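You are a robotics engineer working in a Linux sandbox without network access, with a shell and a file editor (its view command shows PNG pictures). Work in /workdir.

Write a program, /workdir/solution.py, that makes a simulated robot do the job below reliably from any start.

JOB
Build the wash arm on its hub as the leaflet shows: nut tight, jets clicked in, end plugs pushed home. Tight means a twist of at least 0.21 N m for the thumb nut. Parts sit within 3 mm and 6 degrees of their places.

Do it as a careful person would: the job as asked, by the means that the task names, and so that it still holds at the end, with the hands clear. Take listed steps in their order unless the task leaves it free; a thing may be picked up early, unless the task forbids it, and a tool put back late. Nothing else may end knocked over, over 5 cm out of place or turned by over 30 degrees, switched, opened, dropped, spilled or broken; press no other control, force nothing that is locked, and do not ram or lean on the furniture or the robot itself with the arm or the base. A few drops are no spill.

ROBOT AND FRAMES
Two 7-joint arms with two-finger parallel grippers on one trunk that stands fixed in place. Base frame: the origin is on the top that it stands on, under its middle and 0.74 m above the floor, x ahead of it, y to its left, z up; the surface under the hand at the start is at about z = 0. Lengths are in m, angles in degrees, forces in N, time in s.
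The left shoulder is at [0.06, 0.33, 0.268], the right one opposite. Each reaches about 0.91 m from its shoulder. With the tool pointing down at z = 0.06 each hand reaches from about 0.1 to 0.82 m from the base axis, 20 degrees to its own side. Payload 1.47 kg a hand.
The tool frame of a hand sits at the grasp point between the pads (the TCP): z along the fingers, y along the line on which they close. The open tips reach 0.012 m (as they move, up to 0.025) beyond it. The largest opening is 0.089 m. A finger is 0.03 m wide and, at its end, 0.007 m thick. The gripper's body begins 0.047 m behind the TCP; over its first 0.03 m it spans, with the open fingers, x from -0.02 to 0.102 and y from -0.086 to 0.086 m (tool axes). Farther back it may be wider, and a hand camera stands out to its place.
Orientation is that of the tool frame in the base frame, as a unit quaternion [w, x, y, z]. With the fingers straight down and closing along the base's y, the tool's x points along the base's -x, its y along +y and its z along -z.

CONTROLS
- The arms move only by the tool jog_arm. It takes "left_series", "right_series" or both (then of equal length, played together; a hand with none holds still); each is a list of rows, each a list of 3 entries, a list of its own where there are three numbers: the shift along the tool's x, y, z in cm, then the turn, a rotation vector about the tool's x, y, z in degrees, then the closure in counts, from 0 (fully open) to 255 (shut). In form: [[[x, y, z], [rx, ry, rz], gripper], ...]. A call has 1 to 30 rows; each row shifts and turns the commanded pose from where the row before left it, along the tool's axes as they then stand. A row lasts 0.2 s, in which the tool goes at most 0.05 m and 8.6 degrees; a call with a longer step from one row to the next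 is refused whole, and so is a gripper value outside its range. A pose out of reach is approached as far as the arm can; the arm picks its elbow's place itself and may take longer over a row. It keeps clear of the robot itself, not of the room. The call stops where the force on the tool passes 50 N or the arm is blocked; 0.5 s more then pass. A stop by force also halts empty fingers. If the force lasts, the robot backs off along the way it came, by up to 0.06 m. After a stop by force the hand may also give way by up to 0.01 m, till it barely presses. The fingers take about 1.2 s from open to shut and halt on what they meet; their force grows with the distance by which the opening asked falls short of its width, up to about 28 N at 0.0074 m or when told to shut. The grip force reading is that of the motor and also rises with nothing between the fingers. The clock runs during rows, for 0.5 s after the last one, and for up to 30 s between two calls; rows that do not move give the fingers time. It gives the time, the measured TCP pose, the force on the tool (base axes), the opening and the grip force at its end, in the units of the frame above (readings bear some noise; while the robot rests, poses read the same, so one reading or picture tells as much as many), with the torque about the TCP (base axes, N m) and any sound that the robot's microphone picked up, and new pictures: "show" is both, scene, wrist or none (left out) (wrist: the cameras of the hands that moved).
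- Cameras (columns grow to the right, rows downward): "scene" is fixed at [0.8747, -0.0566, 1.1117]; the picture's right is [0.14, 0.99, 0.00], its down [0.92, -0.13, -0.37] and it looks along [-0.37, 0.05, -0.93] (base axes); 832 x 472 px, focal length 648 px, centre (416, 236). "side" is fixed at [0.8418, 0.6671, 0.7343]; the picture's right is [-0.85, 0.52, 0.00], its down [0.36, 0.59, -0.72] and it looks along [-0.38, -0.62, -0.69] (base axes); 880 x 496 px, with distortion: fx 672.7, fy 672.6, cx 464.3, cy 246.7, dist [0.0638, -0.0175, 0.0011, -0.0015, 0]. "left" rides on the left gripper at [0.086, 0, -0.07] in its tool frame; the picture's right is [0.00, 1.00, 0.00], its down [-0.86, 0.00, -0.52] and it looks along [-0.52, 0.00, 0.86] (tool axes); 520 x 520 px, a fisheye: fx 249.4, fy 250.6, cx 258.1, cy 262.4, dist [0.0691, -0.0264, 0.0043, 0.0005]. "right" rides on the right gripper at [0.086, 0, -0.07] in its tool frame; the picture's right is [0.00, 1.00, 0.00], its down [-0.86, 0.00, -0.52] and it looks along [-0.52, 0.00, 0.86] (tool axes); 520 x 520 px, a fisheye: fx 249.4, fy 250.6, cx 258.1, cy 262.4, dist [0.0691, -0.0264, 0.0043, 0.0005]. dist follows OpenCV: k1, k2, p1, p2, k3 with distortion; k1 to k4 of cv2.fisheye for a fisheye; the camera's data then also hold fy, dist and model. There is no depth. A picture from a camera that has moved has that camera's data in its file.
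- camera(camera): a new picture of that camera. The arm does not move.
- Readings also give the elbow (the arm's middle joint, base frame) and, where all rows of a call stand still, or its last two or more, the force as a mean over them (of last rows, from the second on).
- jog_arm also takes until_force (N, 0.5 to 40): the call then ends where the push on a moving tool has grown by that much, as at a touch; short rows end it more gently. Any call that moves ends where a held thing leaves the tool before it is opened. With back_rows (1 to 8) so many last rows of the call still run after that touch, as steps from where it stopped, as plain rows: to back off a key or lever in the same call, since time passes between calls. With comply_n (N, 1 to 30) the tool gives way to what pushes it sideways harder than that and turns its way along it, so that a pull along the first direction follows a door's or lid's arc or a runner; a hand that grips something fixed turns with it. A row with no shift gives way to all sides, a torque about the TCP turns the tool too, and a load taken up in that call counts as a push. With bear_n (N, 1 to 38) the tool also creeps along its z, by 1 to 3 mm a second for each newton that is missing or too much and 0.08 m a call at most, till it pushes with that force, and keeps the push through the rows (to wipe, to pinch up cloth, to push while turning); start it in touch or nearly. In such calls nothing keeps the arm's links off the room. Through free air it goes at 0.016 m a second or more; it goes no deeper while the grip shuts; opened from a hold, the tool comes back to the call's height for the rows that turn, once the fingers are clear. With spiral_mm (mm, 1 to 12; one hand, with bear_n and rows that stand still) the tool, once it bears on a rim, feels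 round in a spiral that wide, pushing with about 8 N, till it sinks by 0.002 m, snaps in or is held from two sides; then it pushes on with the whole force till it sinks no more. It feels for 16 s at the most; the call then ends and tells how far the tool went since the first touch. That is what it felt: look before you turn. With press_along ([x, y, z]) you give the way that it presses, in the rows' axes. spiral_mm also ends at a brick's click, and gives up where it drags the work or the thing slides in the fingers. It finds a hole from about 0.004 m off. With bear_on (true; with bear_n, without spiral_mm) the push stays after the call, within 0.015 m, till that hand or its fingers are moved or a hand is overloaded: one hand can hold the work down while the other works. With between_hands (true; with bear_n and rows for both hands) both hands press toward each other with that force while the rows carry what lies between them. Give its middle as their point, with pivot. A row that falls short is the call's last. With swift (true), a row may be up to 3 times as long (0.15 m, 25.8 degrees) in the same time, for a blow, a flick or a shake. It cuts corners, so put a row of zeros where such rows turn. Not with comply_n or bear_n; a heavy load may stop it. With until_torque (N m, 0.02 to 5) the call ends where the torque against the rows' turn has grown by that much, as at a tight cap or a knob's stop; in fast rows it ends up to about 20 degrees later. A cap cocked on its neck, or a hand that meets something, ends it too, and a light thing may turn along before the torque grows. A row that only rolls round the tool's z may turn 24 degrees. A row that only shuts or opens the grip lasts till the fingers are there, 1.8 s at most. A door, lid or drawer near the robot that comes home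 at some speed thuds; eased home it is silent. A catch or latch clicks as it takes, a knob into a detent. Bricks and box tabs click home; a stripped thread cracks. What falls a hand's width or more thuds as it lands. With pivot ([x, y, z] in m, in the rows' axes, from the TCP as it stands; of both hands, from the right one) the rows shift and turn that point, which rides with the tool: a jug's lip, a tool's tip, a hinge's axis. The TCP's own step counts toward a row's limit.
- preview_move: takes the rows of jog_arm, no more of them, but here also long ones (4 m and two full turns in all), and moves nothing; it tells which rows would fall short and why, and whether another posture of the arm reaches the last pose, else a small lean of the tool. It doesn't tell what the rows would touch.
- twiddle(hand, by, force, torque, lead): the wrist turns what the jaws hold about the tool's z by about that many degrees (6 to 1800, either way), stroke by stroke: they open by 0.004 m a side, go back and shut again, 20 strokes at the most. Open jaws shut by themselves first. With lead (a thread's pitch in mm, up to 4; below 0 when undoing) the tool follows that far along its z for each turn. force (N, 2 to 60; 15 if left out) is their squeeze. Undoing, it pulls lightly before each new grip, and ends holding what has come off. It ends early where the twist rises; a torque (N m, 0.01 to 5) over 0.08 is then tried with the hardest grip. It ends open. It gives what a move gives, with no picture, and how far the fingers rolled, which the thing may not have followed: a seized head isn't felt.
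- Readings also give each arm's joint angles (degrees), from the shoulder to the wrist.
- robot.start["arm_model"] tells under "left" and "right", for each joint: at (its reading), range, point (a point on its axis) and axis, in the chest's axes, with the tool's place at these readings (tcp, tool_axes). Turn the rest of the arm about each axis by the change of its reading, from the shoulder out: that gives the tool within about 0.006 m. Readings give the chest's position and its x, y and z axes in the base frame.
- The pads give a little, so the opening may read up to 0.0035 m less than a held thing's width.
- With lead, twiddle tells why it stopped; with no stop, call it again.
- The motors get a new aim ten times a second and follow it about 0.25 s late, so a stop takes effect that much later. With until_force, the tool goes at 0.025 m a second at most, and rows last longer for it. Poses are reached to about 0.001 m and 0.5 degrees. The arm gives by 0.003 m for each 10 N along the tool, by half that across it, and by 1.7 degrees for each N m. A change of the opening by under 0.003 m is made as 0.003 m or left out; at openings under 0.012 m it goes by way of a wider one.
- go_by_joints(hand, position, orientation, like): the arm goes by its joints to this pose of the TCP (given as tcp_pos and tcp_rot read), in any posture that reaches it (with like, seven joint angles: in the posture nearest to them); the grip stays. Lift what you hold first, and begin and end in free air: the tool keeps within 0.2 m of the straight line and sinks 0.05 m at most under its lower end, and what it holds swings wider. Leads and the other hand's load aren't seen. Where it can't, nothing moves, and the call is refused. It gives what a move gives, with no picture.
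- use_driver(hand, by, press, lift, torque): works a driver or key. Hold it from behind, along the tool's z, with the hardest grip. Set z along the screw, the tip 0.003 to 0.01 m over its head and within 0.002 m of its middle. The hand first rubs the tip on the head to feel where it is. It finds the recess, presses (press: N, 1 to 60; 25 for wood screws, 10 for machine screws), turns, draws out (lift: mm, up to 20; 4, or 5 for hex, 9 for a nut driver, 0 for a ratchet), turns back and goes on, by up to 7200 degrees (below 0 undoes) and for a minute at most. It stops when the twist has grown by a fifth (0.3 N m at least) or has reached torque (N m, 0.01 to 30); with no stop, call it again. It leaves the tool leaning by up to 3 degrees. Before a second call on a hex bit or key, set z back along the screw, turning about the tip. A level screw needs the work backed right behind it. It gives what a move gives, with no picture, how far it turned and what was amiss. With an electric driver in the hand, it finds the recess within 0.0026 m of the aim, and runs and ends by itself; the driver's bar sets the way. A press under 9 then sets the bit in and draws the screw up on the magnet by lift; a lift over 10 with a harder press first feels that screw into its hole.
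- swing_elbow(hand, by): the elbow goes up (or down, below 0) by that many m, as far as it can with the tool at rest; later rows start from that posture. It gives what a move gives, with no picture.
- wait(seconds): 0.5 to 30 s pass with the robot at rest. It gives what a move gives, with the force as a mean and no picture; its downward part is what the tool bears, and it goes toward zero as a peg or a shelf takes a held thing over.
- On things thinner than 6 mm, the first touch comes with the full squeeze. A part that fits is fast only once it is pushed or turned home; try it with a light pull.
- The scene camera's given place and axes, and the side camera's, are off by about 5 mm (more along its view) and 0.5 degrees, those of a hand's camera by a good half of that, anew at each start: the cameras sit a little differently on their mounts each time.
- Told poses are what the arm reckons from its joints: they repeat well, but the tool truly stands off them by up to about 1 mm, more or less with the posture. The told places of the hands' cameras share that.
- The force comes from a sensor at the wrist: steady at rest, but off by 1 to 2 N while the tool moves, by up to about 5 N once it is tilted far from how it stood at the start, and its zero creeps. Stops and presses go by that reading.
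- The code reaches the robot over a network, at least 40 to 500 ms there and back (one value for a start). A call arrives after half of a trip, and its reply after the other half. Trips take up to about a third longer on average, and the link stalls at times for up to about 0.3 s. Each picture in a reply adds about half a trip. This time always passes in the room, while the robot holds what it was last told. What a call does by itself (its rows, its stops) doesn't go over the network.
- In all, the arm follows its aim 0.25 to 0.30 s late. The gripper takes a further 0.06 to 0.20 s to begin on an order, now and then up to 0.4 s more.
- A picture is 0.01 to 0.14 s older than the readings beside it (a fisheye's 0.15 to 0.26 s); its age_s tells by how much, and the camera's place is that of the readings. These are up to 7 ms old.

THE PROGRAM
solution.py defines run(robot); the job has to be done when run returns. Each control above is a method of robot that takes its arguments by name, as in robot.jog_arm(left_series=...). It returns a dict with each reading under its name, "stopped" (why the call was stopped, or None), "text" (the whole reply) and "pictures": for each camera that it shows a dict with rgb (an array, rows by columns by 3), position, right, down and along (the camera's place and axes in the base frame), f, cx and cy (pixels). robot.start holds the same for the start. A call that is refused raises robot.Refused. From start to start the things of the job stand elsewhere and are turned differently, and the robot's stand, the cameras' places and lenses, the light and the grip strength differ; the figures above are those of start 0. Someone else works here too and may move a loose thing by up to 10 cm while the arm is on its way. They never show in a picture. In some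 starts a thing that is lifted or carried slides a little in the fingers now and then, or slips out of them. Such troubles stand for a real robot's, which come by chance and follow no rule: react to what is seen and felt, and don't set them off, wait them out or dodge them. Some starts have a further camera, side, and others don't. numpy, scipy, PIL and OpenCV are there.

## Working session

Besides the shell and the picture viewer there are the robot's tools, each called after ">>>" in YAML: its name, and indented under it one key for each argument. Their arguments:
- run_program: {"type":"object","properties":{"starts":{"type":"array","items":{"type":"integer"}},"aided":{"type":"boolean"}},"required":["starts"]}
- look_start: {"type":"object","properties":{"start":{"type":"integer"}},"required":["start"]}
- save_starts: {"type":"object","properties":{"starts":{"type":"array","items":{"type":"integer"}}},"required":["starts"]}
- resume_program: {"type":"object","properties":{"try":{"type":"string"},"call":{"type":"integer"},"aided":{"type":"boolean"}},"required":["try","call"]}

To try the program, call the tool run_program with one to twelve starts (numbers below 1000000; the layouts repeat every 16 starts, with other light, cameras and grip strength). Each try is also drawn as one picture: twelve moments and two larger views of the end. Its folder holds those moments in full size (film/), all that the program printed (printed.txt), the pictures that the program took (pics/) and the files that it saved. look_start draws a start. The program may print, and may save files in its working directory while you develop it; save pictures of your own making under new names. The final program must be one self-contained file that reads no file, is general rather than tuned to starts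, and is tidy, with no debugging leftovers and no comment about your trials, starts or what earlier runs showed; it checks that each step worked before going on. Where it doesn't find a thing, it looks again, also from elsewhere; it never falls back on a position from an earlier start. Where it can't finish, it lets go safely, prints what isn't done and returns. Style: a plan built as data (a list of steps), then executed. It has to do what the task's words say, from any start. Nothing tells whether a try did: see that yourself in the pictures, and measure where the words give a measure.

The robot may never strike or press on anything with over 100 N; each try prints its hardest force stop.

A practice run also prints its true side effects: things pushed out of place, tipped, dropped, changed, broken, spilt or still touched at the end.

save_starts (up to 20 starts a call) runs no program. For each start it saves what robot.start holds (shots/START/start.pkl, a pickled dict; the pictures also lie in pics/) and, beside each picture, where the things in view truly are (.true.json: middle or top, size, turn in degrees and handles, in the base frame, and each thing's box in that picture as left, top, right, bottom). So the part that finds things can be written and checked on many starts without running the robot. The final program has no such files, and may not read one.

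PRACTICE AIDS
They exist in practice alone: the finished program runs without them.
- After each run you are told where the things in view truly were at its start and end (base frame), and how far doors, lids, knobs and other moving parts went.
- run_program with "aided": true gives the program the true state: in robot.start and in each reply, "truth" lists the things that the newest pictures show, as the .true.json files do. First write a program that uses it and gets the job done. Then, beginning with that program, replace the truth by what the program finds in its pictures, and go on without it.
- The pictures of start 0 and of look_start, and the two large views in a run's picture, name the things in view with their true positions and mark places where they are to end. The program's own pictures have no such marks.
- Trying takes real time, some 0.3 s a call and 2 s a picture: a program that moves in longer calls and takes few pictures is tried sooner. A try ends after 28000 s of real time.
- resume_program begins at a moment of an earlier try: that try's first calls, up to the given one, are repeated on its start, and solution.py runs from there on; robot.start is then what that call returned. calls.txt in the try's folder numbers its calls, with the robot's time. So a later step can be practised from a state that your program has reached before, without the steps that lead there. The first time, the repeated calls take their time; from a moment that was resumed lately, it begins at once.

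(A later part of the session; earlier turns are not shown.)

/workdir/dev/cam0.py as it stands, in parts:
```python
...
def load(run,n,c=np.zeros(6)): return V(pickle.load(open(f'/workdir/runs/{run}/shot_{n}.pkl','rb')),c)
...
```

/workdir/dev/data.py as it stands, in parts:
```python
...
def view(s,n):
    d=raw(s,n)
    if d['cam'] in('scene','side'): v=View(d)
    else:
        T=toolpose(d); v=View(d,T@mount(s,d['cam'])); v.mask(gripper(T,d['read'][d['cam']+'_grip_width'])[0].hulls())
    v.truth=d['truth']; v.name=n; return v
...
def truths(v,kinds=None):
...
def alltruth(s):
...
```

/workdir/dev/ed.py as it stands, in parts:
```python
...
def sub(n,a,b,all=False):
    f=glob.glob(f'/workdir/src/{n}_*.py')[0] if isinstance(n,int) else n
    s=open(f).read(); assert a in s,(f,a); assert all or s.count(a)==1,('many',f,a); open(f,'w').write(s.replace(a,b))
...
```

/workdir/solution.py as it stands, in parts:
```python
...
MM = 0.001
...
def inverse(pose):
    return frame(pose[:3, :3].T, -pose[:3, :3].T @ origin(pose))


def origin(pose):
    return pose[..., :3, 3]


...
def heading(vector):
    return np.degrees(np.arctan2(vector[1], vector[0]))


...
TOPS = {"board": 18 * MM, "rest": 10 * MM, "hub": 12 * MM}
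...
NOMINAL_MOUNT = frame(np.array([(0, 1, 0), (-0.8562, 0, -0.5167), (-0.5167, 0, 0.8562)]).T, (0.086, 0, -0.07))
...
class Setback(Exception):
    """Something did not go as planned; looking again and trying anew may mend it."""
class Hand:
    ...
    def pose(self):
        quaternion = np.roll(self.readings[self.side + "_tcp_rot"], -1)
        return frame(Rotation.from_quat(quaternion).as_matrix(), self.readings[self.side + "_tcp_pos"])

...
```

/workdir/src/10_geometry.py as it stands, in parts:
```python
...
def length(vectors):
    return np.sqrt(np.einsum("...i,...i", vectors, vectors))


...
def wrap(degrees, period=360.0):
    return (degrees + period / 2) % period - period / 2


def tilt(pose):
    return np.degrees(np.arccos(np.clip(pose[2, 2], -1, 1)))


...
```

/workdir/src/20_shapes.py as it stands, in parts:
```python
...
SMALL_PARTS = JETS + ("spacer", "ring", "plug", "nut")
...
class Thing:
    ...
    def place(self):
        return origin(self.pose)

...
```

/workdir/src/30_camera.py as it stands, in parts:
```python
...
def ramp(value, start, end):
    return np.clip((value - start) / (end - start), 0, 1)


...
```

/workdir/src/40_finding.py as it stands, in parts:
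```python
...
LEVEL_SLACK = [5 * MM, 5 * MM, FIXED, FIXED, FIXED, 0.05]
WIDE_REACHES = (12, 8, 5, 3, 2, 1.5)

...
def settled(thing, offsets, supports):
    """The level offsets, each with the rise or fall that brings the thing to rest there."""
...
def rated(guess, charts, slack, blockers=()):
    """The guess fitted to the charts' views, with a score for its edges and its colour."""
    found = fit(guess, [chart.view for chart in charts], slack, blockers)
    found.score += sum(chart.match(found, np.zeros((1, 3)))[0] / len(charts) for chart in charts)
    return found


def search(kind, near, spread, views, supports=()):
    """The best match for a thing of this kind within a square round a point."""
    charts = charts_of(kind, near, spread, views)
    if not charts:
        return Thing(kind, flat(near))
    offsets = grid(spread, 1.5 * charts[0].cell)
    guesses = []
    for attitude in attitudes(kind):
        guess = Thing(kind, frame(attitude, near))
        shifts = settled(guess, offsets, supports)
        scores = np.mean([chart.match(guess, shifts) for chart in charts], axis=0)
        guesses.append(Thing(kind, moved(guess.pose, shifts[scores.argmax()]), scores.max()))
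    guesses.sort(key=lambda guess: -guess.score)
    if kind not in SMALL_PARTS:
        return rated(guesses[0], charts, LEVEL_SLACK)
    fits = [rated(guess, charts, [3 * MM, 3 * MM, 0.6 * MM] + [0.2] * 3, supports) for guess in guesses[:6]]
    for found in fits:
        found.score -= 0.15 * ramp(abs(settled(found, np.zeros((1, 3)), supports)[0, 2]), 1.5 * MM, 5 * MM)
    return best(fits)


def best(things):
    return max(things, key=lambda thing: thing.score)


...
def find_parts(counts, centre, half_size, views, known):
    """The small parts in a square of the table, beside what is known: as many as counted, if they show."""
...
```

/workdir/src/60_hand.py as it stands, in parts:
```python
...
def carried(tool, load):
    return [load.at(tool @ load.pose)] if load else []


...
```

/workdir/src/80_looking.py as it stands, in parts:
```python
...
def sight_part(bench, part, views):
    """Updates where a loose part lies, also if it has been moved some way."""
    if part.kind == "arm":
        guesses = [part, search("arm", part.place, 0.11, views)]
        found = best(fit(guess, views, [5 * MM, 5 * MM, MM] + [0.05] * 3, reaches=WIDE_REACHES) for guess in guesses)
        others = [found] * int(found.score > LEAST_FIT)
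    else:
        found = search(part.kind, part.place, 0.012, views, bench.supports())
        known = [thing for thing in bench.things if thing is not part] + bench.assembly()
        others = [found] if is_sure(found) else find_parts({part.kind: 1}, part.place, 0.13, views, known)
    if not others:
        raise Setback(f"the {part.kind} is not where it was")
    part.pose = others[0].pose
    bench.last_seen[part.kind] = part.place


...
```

```bash
cd /workdir; cat src/85_skills.py src/90_plan.py; cat dev/t_plan.py dev/data.py dev/ed.py dev/build.sh
```

```text
# ---------------------------------------------------------------- handling the parts

NUT_TORQUE, NUT_LEAD = 0.3, 1.25


def take(bench, part, plan):
    """Picks a loose part up by the route that plan gives, and gives the hand."""
    hand = approach(bench, plan, lambda hand, views: sight_part(bench, part, views))
    route = hand.taking_route = hand.route
    if hand.feel(route.tool, 4) > 2.5 * MM:
        raise Setback(f"the fingers met something on their way to the {part.kind}")
    hand.open_to(0)
    if hand.opening < 5 * MM:
        raise Setback(f"the fingers missed the {part.kind}")
    held = inverse(hand.pose) @ tidied(part)
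    bench.things.remove(part)
    hand.load = part.at(moved(held, -held[1, 3] * Y))
    leave(hand)
    return hand


def release(hand):
    """Lets go, draws back, and gives the view from the route's lookout."""
    route = hand.route
    hand.open_to(max(route.opening, hand.opening + 4 * MM))
    leave(hand)
    return hand.look(route.lookout)


def lay_down(bench, route):
    if not route:
        raise Setback("there is no room to lay the part down")
    hand = start_on(bench, route)
    hand.move(route.hover)
    hand.feel(moved(route.tool, -3 * MM * Z), 3)
    part = carried(hand.pose, hand.load)[0]
    bench.last_seen[part.kind] = part.place
    bench.things.append(part)
    sight_part(bench, part, [release(hand)])


def regrip(bench, part):
    """Lays an awkward part on a free spot: more handily if it can be held squarely, else as it comes."""
    def plan_pinch():
        return plan_transfer(bench, part, rough_grips(bench, part),
                             lambda hand, load: plan_setting_aside(bench, hand, load, part.place))

    if plan_regrip(bench, part):
        hand = take(bench, part, lambda: plan_regrip(bench, part))
        lay_down(bench, plan_laying(bench, hand, hand.load, part))
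    else:
        hand = take(bench, part, plan_pinch)
        lay_down(bench, plan_setting_aside(bench, hand, hand.load, part.place))


def swing_until(bench, feasible):
    """Turns the wash arm on its hub by the least angle that makes something feasible; False if none does."""
    if ARM not in bench.short:
        return False
    works = lru_cache(None)(lambda degrees: bool(feasible(bench.swung(degrees))))
    for margin, degrees in product((10, 0), sorted(range(-170, 171, 10), key=abs)[1:]):
        if all(works(degrees + error) for error in (0, -margin, margin)) and plan_swing(bench, degrees):
            hand = approach(bench, lambda: plan_swing(bench, degrees), lambda hand, views: sight_hub(bench, views))
            if hand.feel(hand.route.tool, 4) > 3 * MM:
                raise Setback("the fingers met something on their way to the boss")
            hand.open_to(0)
            hand.move(turned(hand.aim, Z, degrees))
            bench.hub = bench.swung(degrees).hub
            hand.open_to(hand.route.opening)
            leave(hand)
            return True
    return False


def fetch(bench, seat):
    """Takes a part for the seat so that it can be seated, and gives the hand."""
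    for _ in range(6):
        parts = sorted(bench.known(seat.kind) or seek(bench, seat.kind), key=lambda part: -tilt(tidied(part)))
        handy = [part for part in parts if plan_taking(bench, part)]
        for part in handy:
            if plan_fetch(bench, part, seat):
                hand = take(bench, part, lambda: plan_fetch(bench, part, seat))
                if abs(hand.opening - hand.taking_route.width) > 4 * MM:
                    raise Setback(f"the {part.kind} sits askew in the fingers")
                hand.load.pose = pointed(hand.load.pose, unit(hand.load.pose[:3, 2] * (1, 0, 1)))
                return hand
        if not (handy and swing_until(bench, lambda swung: plan_fetch(swung, handy[0], seat))):
            regrip(bench, parts[0])
    raise Setback(f"the {seat.kind} cannot be taken the right way")


def next_try(offsets, misses):
    """Of the offsets from where the mouth was seen, the index of the likeliest one after these misses."""
    chances = np.exp(-length(offsets) / (1.0 * MM))
    for miss in misses:
        chances *= 1 - 0.98 * np.exp(-(length(offsets - miss) / (0.9 * MM)) ** 2)
    return chances.argmax()


def find_mouth(bench, hand, seat):
    """Starts the held part in its seat; where it meets the rim, it is lifted and tried close by.

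    Gives the tool pose at which the part will rest, and the force reading in free air.
    """
    unloaded, misses = hand.steady_force(), []
    while len(misses) < 18:
        held = hand.pose @ hand.load.pose
        goal = min(seat_poses(bench, seat), key=lambda pose: apart(pose, held)[1])
        tool, outward = goal @ inverse(hand.load.pose), goal[:3, 2]
        to_mouth = (seat.mouth - seat.loose) * outward
        mouth = origin(tool) + to_mouth
        offsets = hand.snapped(mouth + grid(4 * MM, 0.5 * MM) @ goal[:3, :3].T) - mouth
        offsets -= np.outer(offsets @ outward, outward)
        offset = offsets[next_try(offsets, misses)]
        tool = moved(tool, offset)
        hand.move(moved(tool, (origin(hand.aim) - origin(tool)) @ outward * outward))
        hand.feel(moved(tool, to_mouth - 5 * MM * outward), 6)
        depth = (mouth - origin(hand.pose)) @ outward
        if depth > 2.5 * MM:
            return tool, unloaded
        misses.append(offset)
        view = hand.look(moved(tool, to_mouth + (4 * MM - depth) * outward))
        sight_seat(bench, seat, view)
        if depth < -1.5 * MM:
            hand.load.pose = moved(hand.load.pose, depth * hand.load.pose[:3, 2])
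        sight_load(hand)
    raise Setback(f"the {seat.name} does not go in")


def fit_part(bench, seat):
    """Fetches a part and sets it in its seat."""
    def refresh(hand, views):
        sight_hub(bench, views)
        sight_seat(bench, seat, views[-1])
        sight_load(hand)
        bench.last_seen[seat.kind] = origin(hand.pose)

    hand = fetch(bench, seat)
    approach(bench, lambda: plan_seating(bench, hand, hand.load, seat, 2 * MM), refresh)
    tool, unloaded = find_mouth(bench, hand, seat)
    if seat in PLUG_SEATS:
        helper, helper_unloaded = touch_end(bench, opposite(seat), lambda: plan_end_push(bench, bench.other(hand), opposite(seat)))
        inward = -bench.seated(seat).pose[:3, 2]
        press([hand, helper], [inward, -inward], [unloaded, helper_unloaded], 0.04)
        leave(helper)
    elif hand.feel(tool, 10) > 3 * MM:
        raise Setback(f"the {seat.name} jams on its way down")
    bench.short[seat] = seat.loose
    if seat is ARM:
        place_hub(bench, carried(hand.pose, hand.load)[0])
    views = [release(hand)]
    sight_hub(bench, views)
    confirm(bench, seat, views)


def tighten(bench, seat):
    """Runs the nut down and twists it tight."""
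    def refresh(hand, views):
        sight_hub(bench, views)
        sight_seat(bench, seat, views[-1])

    hand = approach(bench, lambda: plan_from_above(bench, bench.seated(seat).place - 3 * MM * Z, 0.032, seat), refresh)
    if hand.feel(hand.route.tool, 4) > 3 * MM:
        raise Setback("the fingers met something on their way to the nut")
    for _ in range(4):
        reply = hand.call("twiddle", may_stop=True, hand=hand.side, by=1080, force=25, torque=NUT_TORQUE, lead=NUT_LEAD)
        bench.short[seat] = max(0.1 * MM, bench.short[seat] - reply["fingers rolled"] / 360 * NUT_LEAD * MM)
        if "torque asked" in (reply["stopped"] or ""):
            confirm(bench, seat, [release(hand)])
            bench.short[seat] = 0.0
            return
    raise Setback("the nut does not come tight")


def click_in(bench, seat):
    """Presses a jet down with the shut fingers, leaning toward the hub so that the hub does not tip."""
    hand = approach(bench, lambda: plan_from_above(bench, bench.seated(seat).place + 13 * MM * Z, 0),
                    lambda hand, views: sight_hub(bench, views))
    unloaded = hand.steady_force()
    if not 2 * MM < hand.feel(moved(hand.route.tool, -8 * MM * Z), 4) < 14 * MM:
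        leave(hand)
        confirm(bench, seat, [])
        raise Setback(f"the fingers did not meet the {seat.name}")
    press([hand], [unit(1.8 * level(bench.hub.place - bench.seated(seat).place) - Z)], [unloaded], 0.018)
    bench.short[seat] = 0.0


def touch_end(bench, seat, plan):
    """Sets a hand's shut fingers against an end of the wash arm; gives the hand and its reading in free air."""
    hand = approach(bench, plan, lambda hand, views: sight_hub(bench, views))
    unloaded = hand.steady_force()
    hand.feel(moved(hand.route.tool, -5 * MM * bench.seated(seat).pose[:3, 2]), 2.5)
    return hand, unloaded


def push_plugs_home(bench, *seats):
    """Squeezes the wash arm lengthwise between both hands, one on each plug."""
    if not plan_both_pushes(bench):
        swing_until(bench, plan_both_pushes)
    first, first_unloaded = touch_end(bench, seats[0], lambda: plan_both_pushes(bench))
    second, second_unloaded = touch_end(bench, seats[1], lambda: plan_end_push(bench, bench.other(first), seats[1]))
    press([first, second], [-bench.seated(seat).pose[:3, 2] for seat in seats], [first_unloaded, second_unloaded], 0.04)
    bench.short.update(dict.fromkeys(seats, 0.0))


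def inspect(bench):
    """Looks along the finished wash arm for every part that can be seen on it."""
    for side in (0, 1):
        views = views_of(bench, bench.seated(JET_SEATS[2 + side]).place, 0.15)
        sight_hub(bench, views)
        for seat in [NUT] + (JET_SEATS + PLUG_SEATS)[side::2]:
            confirm(bench, seat, views)


def let_go(bench):
    """Frees both hands from whatever they are at, and lays down what they hold."""
    for hand in bench.hands:
        if hand.route:
            bench.failed_routes.append(hand.route)
            if not hand.load:
                hand.open_to(hand.route.opening)
        leave(hand)
    for hand in bench.hands:
        if hand.load:
            aside = hand.load.kind != "arm" and plan_setting_aside(bench, hand, hand.load, origin(hand.pose))
            lay_down(bench, aside or hand.taking_route)


# ---------------------------------------------------------------- the plan

@dataclass(eq=False)
class Step:
    """One step of the job; it is done while its seats are filled and, if it says so, home."""
    name: str
    action: callable
    seats: tuple = ()
    home: bool = False

    def holds_on(self, bench):
        return all(seat in bench.short and not (self.home and bench.short[seat]) for seat in self.seats)


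PLAN = [
    Step("check the hand cameras", get_ready),
    Step("find the hub and the parts", survey),
    *(Step(f"fit the {seat.name}", fit_part, (seat,)) for seat in (RING, ARM, SPACER, NUT)),
    Step("tighten the thumb nut", tighten, (NUT,), home=True),
    *(Step(f"fit the {seat.name}", fit_part, (seat,)) for seat in JET_SEATS),
    *(Step(f"click in the {seat.name}", click_in, (seat,), home=True) for seat in JET_SEATS),
    *(Step(f"fit the {seat.name}", fit_part, (seat,)) for seat in PLUG_SEATS),
    Step("push both end plugs home", push_plugs_home, tuple(PLUG_SEATS), home=True),
    Step("look the wash arm over", inspect),
    Step("draw the hands clear", park),
]
TRIES_PER_STEP = 6


def attempt(name, action, *arguments):
    try:
        action(*arguments)
    except Setback as setback:
        print(f"Could not {name}: {setback}.")
        return False
    return True


def carry_out(bench, step, look_first):
    if look_first and bench.hub:
        survey(bench)
    step.action(bench, *step.seats)
    for hand in bench.hands:
        leave(hand)


def run(robot):
    bench, finished, setbacks = Bench(robot), set(), Counter()
    worked = True
    while left := [step for step in PLAN if step not in finished or not step.holds_on(bench)]:
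        step = left[0]
        if setbacks[step] == TRIES_PER_STEP:
            attempt("draw the hands clear", park, bench)
            print("Not done:", "; ".join(step.name for step in left[:-1]))
            return
        worked = attempt(step.name, carry_out, bench, step, not worked)
        if worked or step.seats and step.holds_on(bench):
            finished.add(step)
        if not worked:
            setbacks[step] += 1
            any(attempt("let go", let_go, bench) for _ in range(3))
    print("The wash arm is built.")
exec(open('/workdir/dev/data.py').read())
class R: pass
def world(s):
    f=f'/workdir/tmp/world{s}.pkl'
    r=R(); r.start=start(s); b=Bench(r)
    if not os.path.exists(f):
        T=truths(alltruth(s),['board','hub','rest','tray','leaflet','arm'])
        if not any(t.kind=='leaflet' for t in T): T+=truths([dict(name='wash arm leaflet',centre=[.097,-.661,.133],yaw=77,tilt=0)])
        bd=[t for t in T if t.kind=='board'][0]; V=[view(s,n) for n in('sv0','sv1')]
        T+=find_parts(Counter(x.kind for x in SEATS),bd.place,.26,V,T)
        pickle.dump([(t.kind,t.pose,t.score) for t in T],open(f,'wb'))
    T=[Thing(*t) for t in pickle.load(open(f,'rb'))]
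    b.hub=[t.at(flat(t.place)) for t in T if t.kind=='hub'][0]; b.things=[t for t in T if t.kind!='hub']
    for h in b.hands: put(h,PARKED)
    return b
def put(h,q): h.readings[h.side+'_joint angles']=np.degrees(q)
def D(r): return '-' if not r else f'{r.hand.side[0]}{r.cost:.1f}'
def travel(b,r):
    o=b.other(r.hand); put(o,PARKED); r.hand.readings[r.hand.side+'_grip_width']=r.opening
    try: n=len(plan_joint_path(b,r.hand,r.posture))
    except Setback: n='X'
    put(r.hand,r.posture); return f'{D(r)}/{n}'
def swing(b,feas):
    works=lru_cache(None)(lambda d: bool(feas(b.swung(d))))
    for m,d in product((10,0),sorted(range(-170,171,10),key=abs)[1:]):
        if all(works(d+e) for e in(0,-m,m)) and plan_swing(b,d):
            b.hub=b.swung(d).hub; print(f'SW{d}{"" if m else "!"}',end=' '); return True
if __name__=='__main__':
  for s in eval(sys.argv[1]):
    b=world(s); t0=time.time(); print(s,dict(b.missing()) or '',end=' ')
    for seat in SEATS:
        parts=sorted(b.known(seat.kind),key=lambda p:-tilt(tidied(p))); print('|',seat.kind[:3],end=' ')
        for _ in range(4):
            if not parts: break
            handy=[p for p in parts if plan_taking(b,p)]
            r,p=next(((r,p) for p in handy for r in [plan_fetch(b,p,seat)] if r),(None,None))
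            if r:
                print(f't{tilt(tidied(p)):.0f}',travel(b,r),end=' '); b.things.remove(p); r.hand.load=p.at(inverse(r.tool)@tidied(p))
                r2=plan_seating(b,r.hand,r.hand.load,seat); print(travel(b,r2),end=' ',flush=True)
                if seat is ARM: place_hub(b,carried(r2.tool,r.hand.load)[0]); print(f'yaw{heading(b.hub.pose[:3,0]):.0f}',end=' ')
                r.hand.load=None; break
            if handy and ARM in b.short and swing(b,lambda w:plan_fetch(w,handy[0],seat)): continue
            p=parts[0]; r=plan_regrip(b,p); print(f'REGRIP(t{tilt(tidied(p)):.0f})',end='')
            if r: load=p.at(inverse(r.tool)@tidied(p)); r2=plan_laying(b,r.hand,load,p)
            else:
                print('rough',end=''); r=plan_transfer(b,p,rough_grips(b,p),lambda h,l:plan_setting_aside(b,h,l,p.place))
                if not r: print(' FAIL',end=' '); b.things.remove(p); break
                load=p.at(inverse(r.tool)@tidied(p)); r2=plan_setting_aside(b,r.hand,load,p.place); print(f' w{r.width/MM:.0f} x{load.pose[0,3]/MM:.0f}',end='')
            p.pose=r2.tool@load.pose; print(' ',end='')
        b.short[seat]=0.
    if not plan_both_pushes(b): swing(b,plan_both_pushes)
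    print('| push',D(plan_both_pushes(b)),f'{time.time()-t0:.0f}s',flush=True)
import glob,os,pickle,sys,time,json
for _f in sorted(glob.glob('/workdir/src/[0-9]*.py')): exec(compile(open(_f).read(),_f,'exec'))
np.set_printoptions(precision=2,suppress=True,linewidth=170)
def rundir(s): return glob.glob(f'/workdir/runs/00[89]_start{s}')[0]
def raw(s,n): return pickle.load(open(f'{rundir(s)}/shot_{n}.pkl','rb'))
def names(s,pre): return sorted(f.split('shot_')[1][:-4] for f in glob.glob(f'{rundir(s)}/shot_{pre}*.pkl'))
def start(s): return pickle.load(open(f'/workdir/shots/{s}/start.pkl','rb'))
def toolpose(d):
    R=np.array([d['right'],d['down'],d['along']]).T@NOMINAL_MOUNT[:3,:3].T
    return frame(Rotation.from_matrix(R).as_matrix(),d['read'][d['cam']+'_tcp_pos'])
_m={}
def mount(s,h):
    if (s,h) not in _m: _m[s,h]=calibrate_mount([raw(s,n) for n in names(s,'hub'+h[0])])[0]
    return _m[s,h]
def view(s,n):
    d=raw(s,n)
    if d['cam'] in('scene','side'): v=View(d)
    else:
        T=toolpose(d); v=View(d,T@mount(s,d['cam'])); v.mask(gripper(T,d['read'][d['cam']+'_grip_width'])[0].hulls())
    v.truth=d['truth']; v.name=n; return v
KIND={'wash arm hub':'hub','wash arm':'arm','bearing ring':'ring','brass spacer':'spacer','thumb nut':'nut','red jet':'red jet','blue jet':'blue jet','end plug':'plug','green drying board':'board','yellow drying board':'rest','white serving board':'tray','wash arm leaflet':'leaflet'}
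def crop(v,things,size=240,pad=1.5,centre=None,label=''):
    t=things[0]; c=v.project(t.place if centre is None else centre); r=max(12,pad*t.shape.radius/length(t.place-v.eye)*v.focal[0]); k=size/(2*r)
    M=np.array([[k,0,size/2-k*c[0]],[0,k,size/2-k*c[1]]])
    im=np.ascontiguousarray((cv2.warpAffine(v.image*(0.6+0.4*v.usable[...,None]),M,(size,size),flags=cv2.INTER_CUBIC).clip(0,1)**0.8*255).astype(np.uint8)[...,::-1])
    for t in things:
        P,_=t.shape.edges(apply(inverse(t.pose),v.eye))
        for u in v.project(apply(t.pose,P))@M[:,:2].T+M[:,2]:
            if 0<=u[0]<size-1 and 0<=u[1]<size-1: im[int(u[1]+.5),int(u[0]+.5)]=(255,255,0)
    cv2.putText(im,label,(2,11),0,0.38,(0,255,255),1); return im
def sheet(ims,cols,f='/workdir/tmp/a.png'):
    ims=list(ims)
    while len(ims)%cols: ims.append(np.zeros_like(ims[0]))
    cv2.imwrite(f,np.vstack([np.hstack(ims[i:i+cols]) for i in range(0,len(ims),cols)]))
def truths(v,kinds=None):
    out=[]
    for t in (v.truth if hasattr(v,'truth') else v):
        k=KIND.get(t['name'])
        if not k or (kinds and k not in kinds): continue
        c=np.array(t['centre'],float)
        if k in('hub','board','rest','tray'): c[2]=0
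        th=Thing(k,flat(c,t['yaw']-(90 if k in('board','tray') else 0))); th.pose=flat(c,t['yaw']-90)@shift(.021)@turn(Y,60) if k=='leaflet' else th.pose; th.tilt=t['tilt']; th.yaw=t['yaw']; th.raw=t; out.append(th)
    return out
def alltruth(s):
    f=f'/workdir/tmp/truth{s%16}.pkl'
    if not os.path.exists(f):
        L=[]
        for p in sorted(glob.glob(f'/workdir/shots/{s%16}/pics/*.true.json'),key=lambda p:'scene' not in p):
            tr=json.load(open(p)); tr=[x for x in tr.values() if isinstance(x,list)][0]
            have={t['name'] for t in L}; L+=[t for t in tr if t['name'] not in have]
        for n in names(s%16,''):
            have={t['name'] for t in L}; L+=[t for t in raw(s%16,n)['truth'] if t['name'] not in have]
        pickle.dump(L,open(f,'wb'))
    return pickle.load(open(f,'rb'))
import glob
def sub(n,a,b,all=False):
    f=glob.glob(f'/workdir/src/{n}_*.py')[0] if isinstance(n,int) else n
    s=open(f).read(); assert a in s,(f,a); assert all or s.count(a)==1,('many',f,a); open(f,'w').write(s.replace(a,b))
def redef(n,name,text):
    """replace a top-level def/class"""
    import re
    f=glob.glob(f'/workdir/src/{n}_*.py')[0]; s=open(f).read()
    m=re.search(r'^(def|class) '+name+r'\b.*?\n\n\n',s,re.S|re.M); assert m,name
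    open(f,'w').write(s[:m.start()]+(text.strip('\n')+'\n\n\n' if text.strip() else '')+s[m.end():])
#!/bin/sh
cd /workdir; cat src/[0-9]*.py $@ > solution.py
```

```bash
cd /workdir; export OMP_NUM_THREADS=1 OPENBLAS_NUM_THREADS=1; cat > tmp/q.py <<'E'
exec(open('/workdir/dev/data.py').read())
for s in range(16):
    T=truths(alltruth(s),SMALL_PARTS)
    print(s,' '.join(f'{t.kind[:3]}:{t.tilt:.0f}/{t.place[2]*1000:.0f}' for t in sorted(T,key=lambda t:t.kind)))
print(alltruth(0)[:3])
E
python3 tmp/q.py
```

```text
0 blu:0/21 blu:90/8 blu:90/8 blu:90/8 nut:0/27 plu:0/29 plu:0/29 red:0/21 red:0/21 rin:0/23 spa:61/14
1 blu:0/21 blu:90/8 blu:90/8 blu:0/21 nut:0/27 plu:0/29 plu:0/29 red:90/8 red:0/21 rin:0/23 spa:0/22
2 blu:90/8 blu:90/8 blu:90/8 blu:0/21 nut:0/27 plu:0/29 plu:0/29 red:90/8 red:90/8 rin:0/23 spa:49/14
3 blu:0/21 blu:0/21 blu:90/8 blu:0/21 nut:42/13 plu:0/29 plu:0/29 red:180/11 red:90/8 rin:0/23 spa:59/15
4 blu:0/21 blu:0/21 blu:0/21 blu:90/8 nut:0/27 plu:0/29 plu:0/29 red:0/21 red:90/8 rin:0/23 spa:0/22
5 blu:0/21 blu:90/8 blu:0/21 blu:90/8 nut:0/27 plu:0/29 plu:8/28 red:90/8 red:90/8 rin:0/23 spa:0/22
6 blu:0/21 blu:0/21 blu:0/21 blu:0/21 nut:41/12 plu:0/29 plu:0/29 red:0/21 red:0/21 rin:0/23 spa:0/22
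7 blu:90/8 blu:0/21 blu:90/8 blu:90/8 nut:180/9 plu:0/29 plu:0/29 red:90/8 red:0/21 rin:0/23 spa:55/14
8 blu:90/8 blu:90/8 blu:90/8 blu:90/8 nut:38/12 plu:0/29 plu:0/29 red:90/8 red:90/8 rin:0/23 spa:0/22
9 blu:0/21 blu:90/8 blu:0/21 blu:90/8 nut:90/15 plu:0/29 plu:0/29 red:0/21 red:0/21 rin:0/23 spa:0/22
10 blu:90/8 blu:90/8 blu:0/21 blu:90/8 nut:0/27 plu:0/29 plu:0/29 red:0/21 red:0/21 rin:0/23 spa:58/14
11 blu:90/8 blu:0/21 blu:0/21 blu:90/8 nut:0/27 plu:29/20 plu:0/29 red:90/8 red:0/21 rin:0/23 spa:0/22
12 blu:90/8 blu:0/21 blu:90/8 blu:0/21 nut:0/27 plu:0/29 plu:0/29 red:90/8 red:90/8 rin:39/14 spa:51/13
13 blu:90/8 blu:90/8 blu:0/21 blu:0/21 nut:0/27 plu:0/29 plu:0/29 red:0/21 red:0/21 rin:0/23 spa:0/22
14 blu:0/21 blu:0/21 blu:90/8 blu:0/21 nut:90/15 plu:0/29 plu:0/29 red:90/8 red:0/21 rin:0/23 spa:0/22
15 blu:90/8 blu:90/8 blu:0/21 blu:0/21 nut:40/13 plu:0/29 plu:0/29 red:0/21 red:90/8 rin:31/13 spa:0/22
[{'name': 'wash arm hub', 'centre': [0.425, -0.094, 0.047], 'size': [0.15, 0.15, 0.093], 'yaw': 121.0, 'tilt': 0, 'foot_top_z': [0.0, 0.093], 'box': [317, 204, 400, 282]}, {'name': 'bearing ring', 'centre': [0.461, 0.228, 0.023], 'size': [0.036, 0.036, 0.009], 'yaw': -36.0, 'tilt': 0, 'foot_top_z': [0.018, 0.027], 'box': [527, 223, 547, 243]}, {'name': 'wash arm', 'centre': [0.529, -0.385, 0.025], 'size': [0.34, 0.042, 0.032], 'yaw': 52.0, 'tilt': 7, 'foot_top_z': [-0.005, 0.056], 'box': [114, 265, 283, 374]}]
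```

View /workdir/start0/pics/000_scene.png

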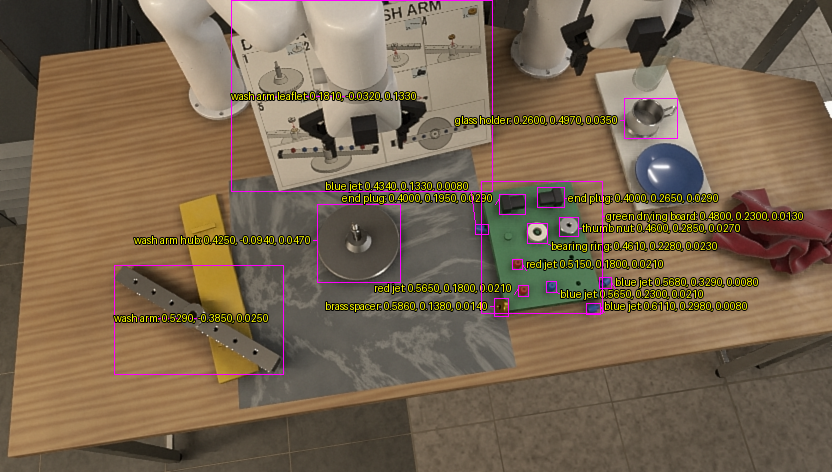

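```bash
cd /workdir; cat dev/t_survey.py; cat dev/xlib.py; ls runs | tr '\n' ' '; ls runs/009_start15 | tr '\n' ' '; df -h /workdir | tail -1; du -sh runs
```

```text
exec(open('/workdir/dev/data.py').read())
C={'ring':1,'spacer':1,'nut':1,'plug':2,'red jet':2,'blue jet':4}
_s=search; LOG=[]
def search(*a,**k):
    r=_s(*a,**k); LOG.append(r); return r
for s in eval(sys.argv[1]):
    V=[view(s,'sv0'),view(s,'sv1')]; T=truths(V[0],SMALL_PARTS)+truths(V[1],SMALL_PARTS); sup=truths(alltruth(s),['board','hub']); b=[t for t in sup if t.kind=='board'][0]
    LOG.clear(); t0=time.time(); P=find_parts(C,b.place,.28,V,sup); out=[]
    for k in C:
        L=[f for f in LOG if f.kind==k]; good=[any(t.kind==k and length(t.place-f.place)<.005 for t in T) for f in L]
        out.append(f"{k[:4]} {sum(p.kind==k for p in P)} r{max([i for i,g in enumerate(good) if g][:C[k]]+[-1])} {min([f.score for f,g in zip(L,good) if g][:C[k]]+[9]):.2f}/{max([f.score for f,g in zip(L,good) if not g]+[0]):.2f}")
    bad=[p.kind for p in P if not any(t.kind==p.kind and length(t.place-p.place)<.005 for t in T)]
    print(s,' | '.join(out),f'{time.time()-t0:.0f}s',bad,flush=True)
import time
np.set_printoptions(precision=1,suppress=True,linewidth=200)
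def extra(r): return ' | '.join(l[:90] for l in r['text'].split('\n') if not l.startswith(('left','right','chest','clock')))
def TR(robot,*names): return [t for t in robot.camera(camera='scene')['truth'] if t['name'] in names]
def show(robot,*names): print('   TRUE',[(t['name'],t['centre'],t.get('yaw'),t.get('tilt')) for t in TR(robot,*names)])
def go(h,p):
    if origin(h.pose)[2]<.17: h.move(moved(h.aim,(.18-h.aim[2,3])*Z))
    h.go_by_joints(h.linkage.postures(frame(p,[*origin(p)[:2],max(.18,p[2,3])]))[0]); h.move(p); h.trim()
002_start0 003_start9 004_start4 005_start4 006_start4 007_start4 008_start12 008_start2 008_start3 008_start7 009_start0 009_start1 009_start10 009_start11 009_start13 009_start14 009_start15 009_start4 009_start5 009_start6 009_start8 009_start9 010_start0 011_start0 012_start0 013_start4 014_start32 014_start33 014_start34 014_start35 014_start36 014_start37 014_start38 014_start39 015_start36 015_start40 015_start41 015_start42 015_start43 015_start44 015_start45 015_start46 015_start47 016_start38 calls.txt film film.png pics printed.txt shot_arm0.pkl shot_arm1.pkl shot_arm2.pkl shot_hubr0.pkl shot_hubr1.pkl shot_hubr2.pkl shot_hubr3.pkl shot_r00.pkl shot_r01.pkl shot_r02.pkl shot_r03.pkl shot_r04.pkl shot_r05.pkl shot_r06.pkl shot_r07.pkl shot_r08.pkl shot_r09.pkl shot_r10.pkl shot_r11.pkl shot_scene.pkl shot_side.pkl shot_sv0.pkl shot_sv1.pkl solution.py /dev/vda        252G  2.6G   79G   4% /
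1.1G	runs
```

```bash
cd /workdir; export OMP_NUM_THREADS=1 OPENBLAS_NUM_THREADS=1; cat > tmp/e.py <<'E'
exec(open('dev/ed.py').read())
sub(40,'''    fits = [rated(guess, charts, [3 * MM, 3 * MM, 0.6 * MM] + [0.2] * 3, supports) for guess in guesses[:6]]
    for found in fits:
        found.score -= 0.15 * ramp(abs(settled(found, np.zeros((1, 3)), supports)[0, 2]), 1.5 * MM, 5 * MM)
    return best(fits)
''','''    fits = [rated(guess, charts, FREE_SLACK, supports) for guess in guesses[:5]]
    fits += [rated(guess, charts, RESTING_SLACK, supports) for guess in list(filter(lies_square, guesses))[:3]]
    for found in fits:
        afloat = abs(settled(found, np.zeros((1, 3)), supports)[0, 2])
        found.score -= 0.15 * ramp(afloat, 1.5 * MM, 5 * MM) + 0.1 * (not lies_square(found))
    return best(fits)


def lies_square(thing):
    return abs(wrap(tilt(thing.pose), 90)) < 0.1
''')
sub(40,'''WIDE_REACHES =''','''RESTING_SLACK = [3 * MM, 3 * MM, 0.2 * MM, FIXED, FIXED, 0.2]
FREE_SLACK = [3 * MM, 3 * MM, 0.6 * MM, 0.2, 0.2, 0.2]
WIDE_REACHES =''')
E
python3 tmp/e.py
cat > dev/t_survey.py <<'E'
exec(open('/workdir/dev/data.py').read())
C={'ring':1,'spacer':1,'nut':1,'plug':2,'red jet':2,'blue jet':4}
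for s in eval(sys.argv[1]):
    V=[view(s,'sv0'),view(s,'sv1')]; T=truths(V[0],SMALL_PARTS)+truths(V[1],SMALL_PARTS); sup=truths(alltruth(s),['board','hub']); b=[t for t in sup if t.kind=='board'][0]
    t0=time.time(); P=find_parts(C,b.place,.28,V,sup); out=[]
    for p in P:
        t=min((t for t in T if t.kind==p.kind),key=lambda t:length(t.place-p.place),default=None)
        out.append(f'{p.kind[:2]}{tilt(p.pose):.0f}'+(f'/{t.tilt:.0f}' if t and abs(t.tilt-tilt(p.pose)+90*(p.kind=="plug"))>1 else '')+(f'(e{length(t.place-p.place)/MM:.0f})' if t and length(t.place-p.place)>.002 else '')+f':{p.score:.1f}')
    print(s,len(P),' '.join(out),f'{time.time()-t0:.0f}s',flush=True)
E
(python3 dev/t_survey.py 'range(0,16,2)' > tmp/o1 &  python3 dev/t_survey.py 'range(1,16,2)' > tmp/o2; wait); sort -n tmp/o1 tmp/o2
```

```text
0 11 re0:2.0 re0:1.9 bl0:2.1 bl0:2.1 bl90:1.7 bl90:1.7 sp61:1.6 ri0:1.5 pl90:1.4 pl90:1.1 nu0:1.3 51s
1 11 re0:2.1 re0:2.1 bl0:2.2 bl0:2.1 bl90:1.8 bl90:1.8 sp0:2.3 ri0:1.6 pl90:1.3 pl90:1.2 nu0:1.4 50s
2 11 re90(e3):1.9 re90(e3):1.9 bl0(e3):2.2 bl90(e3):2.0 bl90(e3):2.0 bl90(e3):1.9 sp52/49:1.9 ri0(e3):1.5 pl90(e3):1.5 pl90(e2):1.1 nu0(e2):1.4 56s
3 11 re90:1.8 re90:1.8 bl0:2.1 bl0:2.1 bl0:2.1 bl0:2.1 sp60:1.7 ri0:1.6 pl90:1.4 pl90:1.3 nu41:1.0 52s
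4 11 re0:1.8 re90:1.7 bl0:2.1 bl0:2.1 bl0:2.1 bl16/0:1.6 sp0:2.2 ri0:1.5 pl90:1.2 pl90:1.2 nu0:1.3 53s
5 11 re90:1.9 re90:1.9 bl0:2.2 bl0:2.2 bl90:1.8 bl90:1.7 sp0:2.3 ri0:1.6 pl83/8:1.2 pl90:0.9 nu0:1.5 53s
6 10 re0(e2):2.0 re0(e2):2.0 bl0:2.1 bl0:2.1 bl0(e2):2.1 bl0(e2):2.1 sp0:2.2 ri0:1.5 pl87/0:1.1 nu39/41(e3):0.9 48s
7 11 re0:2.0 re90:1.7 bl0:2.2 bl90:1.9 bl90:1.9 bl90:1.8 sp58/55:2.0 ri0:1.6 pl90:1.3 pl90:1.2 nu180:1.2 51s
8 10 re90:1.9 re90:1.9 bl90:1.9 bl90:1.9 bl90:1.9 bl90:1.6 sp0:1.8 ri0:1.6 pl90:1.2 pl90:1.1 48s
9 11 re0:2.1 re0:2.0 bl0:2.2 bl0:2.2 bl0:2.2 bl90:1.8 sp0:2.3 ri0:1.6 pl90:1.4 pl90:1.2 nu90:1.0 49s
10 11 re0:2.0 re0:2.0 bl0:2.2 bl90:1.7 bl90:1.7 bl90:1.7 sp61/58:1.9 ri0:1.5 pl90:1.2 pl90(e2):1.2 nu0:1.4 50s
11 10 re0:2.0 re90:1.8 bl0:2.1 bl0:2.0 bl90:1.8 bl90:1.8 sp0:2.2 ri0:1.6 pl82/0:0.9 nu0:1.4 47s
12 11 re90:1.8 re90:1.8 bl0:2.1 bl0:2.1 bl90:1.9 bl90:1.8 sp54/51:1.9 ri40:1.4 pl90:1.3 pl90:1.2 nu0:1.4 50s
13 11 re0:2.0 re0:2.0 bl0:2.2 bl0:2.1 bl90:1.8 bl90:1.7 sp0:2.3 ri0:1.5 pl90:1.4 pl90:1.3 nu0:1.4 44s
14 11 re0:2.1 re90:1.9 bl0:2.2 bl0:2.2 bl0:2.2 bl0:2.2 sp0:2.3 ri0:1.6 pl90:1.3 pl90:1.2 nu84/90:1.0 54s
15 11 re0:1.8 re0:1.8 bl0:2.2 bl0:2.0 bl180/90(e5):1.8 bl180/90(e5):1.8 sp0:2.2 ri30/31:1.3 pl90:1.2 pl90:1.0 nu25/40(e278):1.0 51s
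```

```bash
cd /workdir; export OMP_NUM_THREADS=1 OPENBLAS_NUM_THREADS=1; grep -n "lies_square" src/40_finding.py | head -3; cat > dev/log.py <<'E'


# ======== development logging (not part of the final program)
import time as _t, pickle as _p, traceback as _tb
np.set_printoptions(precision=1, suppress=True, linewidth=200)
_K={'wash arm hub':'hub','wash arm':'arm','bearing ring':'ring','brass spacer':'spacer','thumb nut':'nut','red jet':'red jet','blue jet':'blue jet','end plug':'plug','green drying board':'board','yellow drying board':'rest','white serving board':'tray','wash arm leaflet':'leaflet'}
class _G: truth=[]; clock=0; calls=0; looks=[]; bench=None; f=open('log.txt','w'); t0=_t.time(); states={}; stop_after=None; limit=1e9
class _Stop(Exception): pass
def L(*a): print(f'[{_G.calls} {_G.clock:.0f}s c{_t.process_time():.0f} r{_t.time()-_G.t0:.0f}]',*a,file=_G.f,flush=True)
def _err(th):
    T=[t for t in _G.truth if _K.get(t['name'])==th.kind]
    s=f'{th.kind} {th.place/MM} t{tilt(th.pose):.0f} h{heading(th.pose[:3,0 if th.kind not in SMALL_PARTS else 2]):.1f} s{th.score:.2f}'
    if not T: return s
    t=min(T,key=lambda t:length(np.array(t['centre'])-th.place)); e=(th.place-t['centre'])/MM
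    return s+f' ERR{e[:2] if th.kind in TOPS else e} (t{t["tilt"]} y{t["yaw"]})'
def _th(t): return t and (t.kind,t.pose.copy(),t.score)
def _state(b): return dict(hub=_th(b.hub),things=[_th(t) for t in b.things],short={s.name:v for s,v in b.short.items()},mounts=[h.mount for h in b.hands],closures=[h.closure for h in b.hands],last_seen=dict(b.last_seen))
def _wrap(name,before=None,after=None,owner=None):
    f=getattr(owner,name) if owner else globals()[name]
    def g(*a,**k):
        if before: before(*a,**k)
        r=f(*a,**k)
        if after: after(r,*a,**k)
        return r
    setattr(owner,name,g) if owner else globals().__setitem__(name,g)
class _Robot:
    def __init__(s,r): s._r=r; s.start=r.start; s.Refused=r.Refused
    def __getattr__(s,n):
        def f(**k):
            if _t.time()-_G.t0>_G.limit: raise _Stop()
            _G.calls+=1; r=getattr(s._r,n)(**k); _G.clock=r.get('clock',_G.clock)
            if r.get('truth') and r.get('pictures'): _G.truth=r['truth']
            x=' | '.join(l[:110] for l in r['text'].split('\n') if l.startswith(('heard','stopped','fingers')) )
            if r['stopped'] or x: L('    *',n,str(r['stopped'])[:70],x if not x.startswith('stopped') else '')
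            return r
        return f
def _looked(v,h,target):
    d={k:x for k,x in h.picture.items() if k!='rgb'}
    _G.looks.append(dict(call=_G.calls,side=h.side,pic=d,sum=int(np.asarray(h.picture['rgb']).sum()),pose=v.pose,tool=v.pose@inverse(h.mount),opening=h.opening,load=_th(h.load),truth=_G.truth,state=_state(_G.bench)))
_wrap('look',after=_looked,owner=Hand)
_wrap('__init__',after=lambda r,b,robot:setattr(_G,'bench',b),owner=Bench)
_wrap('feel',after=lambda r,h,t,f:L(f'   feel {f} short {r/MM:.1f} F{h.force}'),owner=Hand)
_wrap('calibrate_mount',after=lambda r,p:L('  mount',(origin(r[0])-origin(NOMINAL_MOUNT))/MM,f'{r[1]:.2f}'))
_wrap('survey',after=lambda r,b:[L('  ',_err(t)) for t in [b.hub]+b.things])
_wrap('start_on',before=lambda b,r:L(f'  route {r.hand.side} {origin(r.tool)/MM} z{r.tool[:3,2]} cam{heading(r.tool[:3,0]):.0f} w{r.width/MM:.0f} o{r.opening/MM:.0f} cost{r.cost:.1f} q{np.degrees(r.posture).round().astype(int)}'))
_wrap('sight_part',after=lambda r,b,p,v:L('   part',_err(p)))
_wrap('place_hub',after=lambda r,b,f:L('   hub',_err(f)))
_wrap('sight_load',after=lambda r,h:L(f'   load {h.load.place/MM} ax{100*h.load.pose[:3,2]}',_err(carried(h.pose,h.load)[0])))
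_wrap('take',after=lambda h,*a:L(f'   took w{h.opening/MM:.1f} (plan {h.taking_route.width/MM:.1f}) load {h.load.place/MM} ax{100*h.load.pose[:3,2]}'))
_wrap('next_try',after=lambda i,o,m:L(f'   try {len(m)} {o[i]/MM}'))
_wrap('step_together',after=lambda r,hs,t:L('    push',*[f'{origin(h.pose)/MM} F{h.force}' for h in hs]))
_wrap('press',after=lambda r,*a:L('   pressed',r))
def _sits(r,b,seat,v): L('   sits',seat.name,r,_err(_G.rated))
_wrap('rated',after=lambda r,*a:setattr(_G,'rated',r))
_wrap('sits_in',after=_sits)
for _n in('regrip','swing_until','seek','lay_down','let_go'): _wrap(_n,before=(lambda n:lambda *a:L('  >',n))(_n))
def _step(b,step,*a):
    if _G.stop_after and _G.stop_after in step.name: raise _Stop()
    L('STEP',step.name); _G.states[_G.calls]=(step.name,_state(b))
_wrap('carry_out',before=_step)
_init=Setback.__init__
def _sb(s,m): _init(s,m); L('SETBACK',m,'<',' < '.join(f.name for f in _tb.extract_stack()[-2:-12:-1] if f.name!='g'))
Setback.__init__=_sb
_run=run
def run(robot):
    try: _run(_Robot(robot))
    except _Stop: pass
    except Exception: L(_tb.format_exc()); print(_tb.format_exc()[-600:])
    L('END'); print(f'calls {_G.calls} clock {_G.clock:.0f} cpu {_t.process_time():.0f} real {_t.time()-_G.t0:.0f}')
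    _p.dump(dict(looks=_G.looks,states=_G.states),open('looks.pkl','wb'))
E
cat > tmp/e.py <<'E'
exec(open('dev/ed.py').read())
sub(80,"    part.pose = others[0].pose\n","    part.pose, part.score = others[0].pose, others[0].score\n")
E
python3 tmp/e.py; echo '_G.limit=2400' > tmp/opt.py; dev/build.sh dev/log.py tmp/opt.py; python3 -c "import ast;ast.parse(open('solution.py').read())"
```

```text
168:    fits += [rated(guess, charts, RESTING_SLACK, supports) for guess in list(filter(lies_square, guesses))[:3]]
171:        found.score -= 0.15 * ramp(afloat, 1.5 * MM, 5 * MM) + 0.1 * (not lies_square(found))
175:def lies_square(thing):
```

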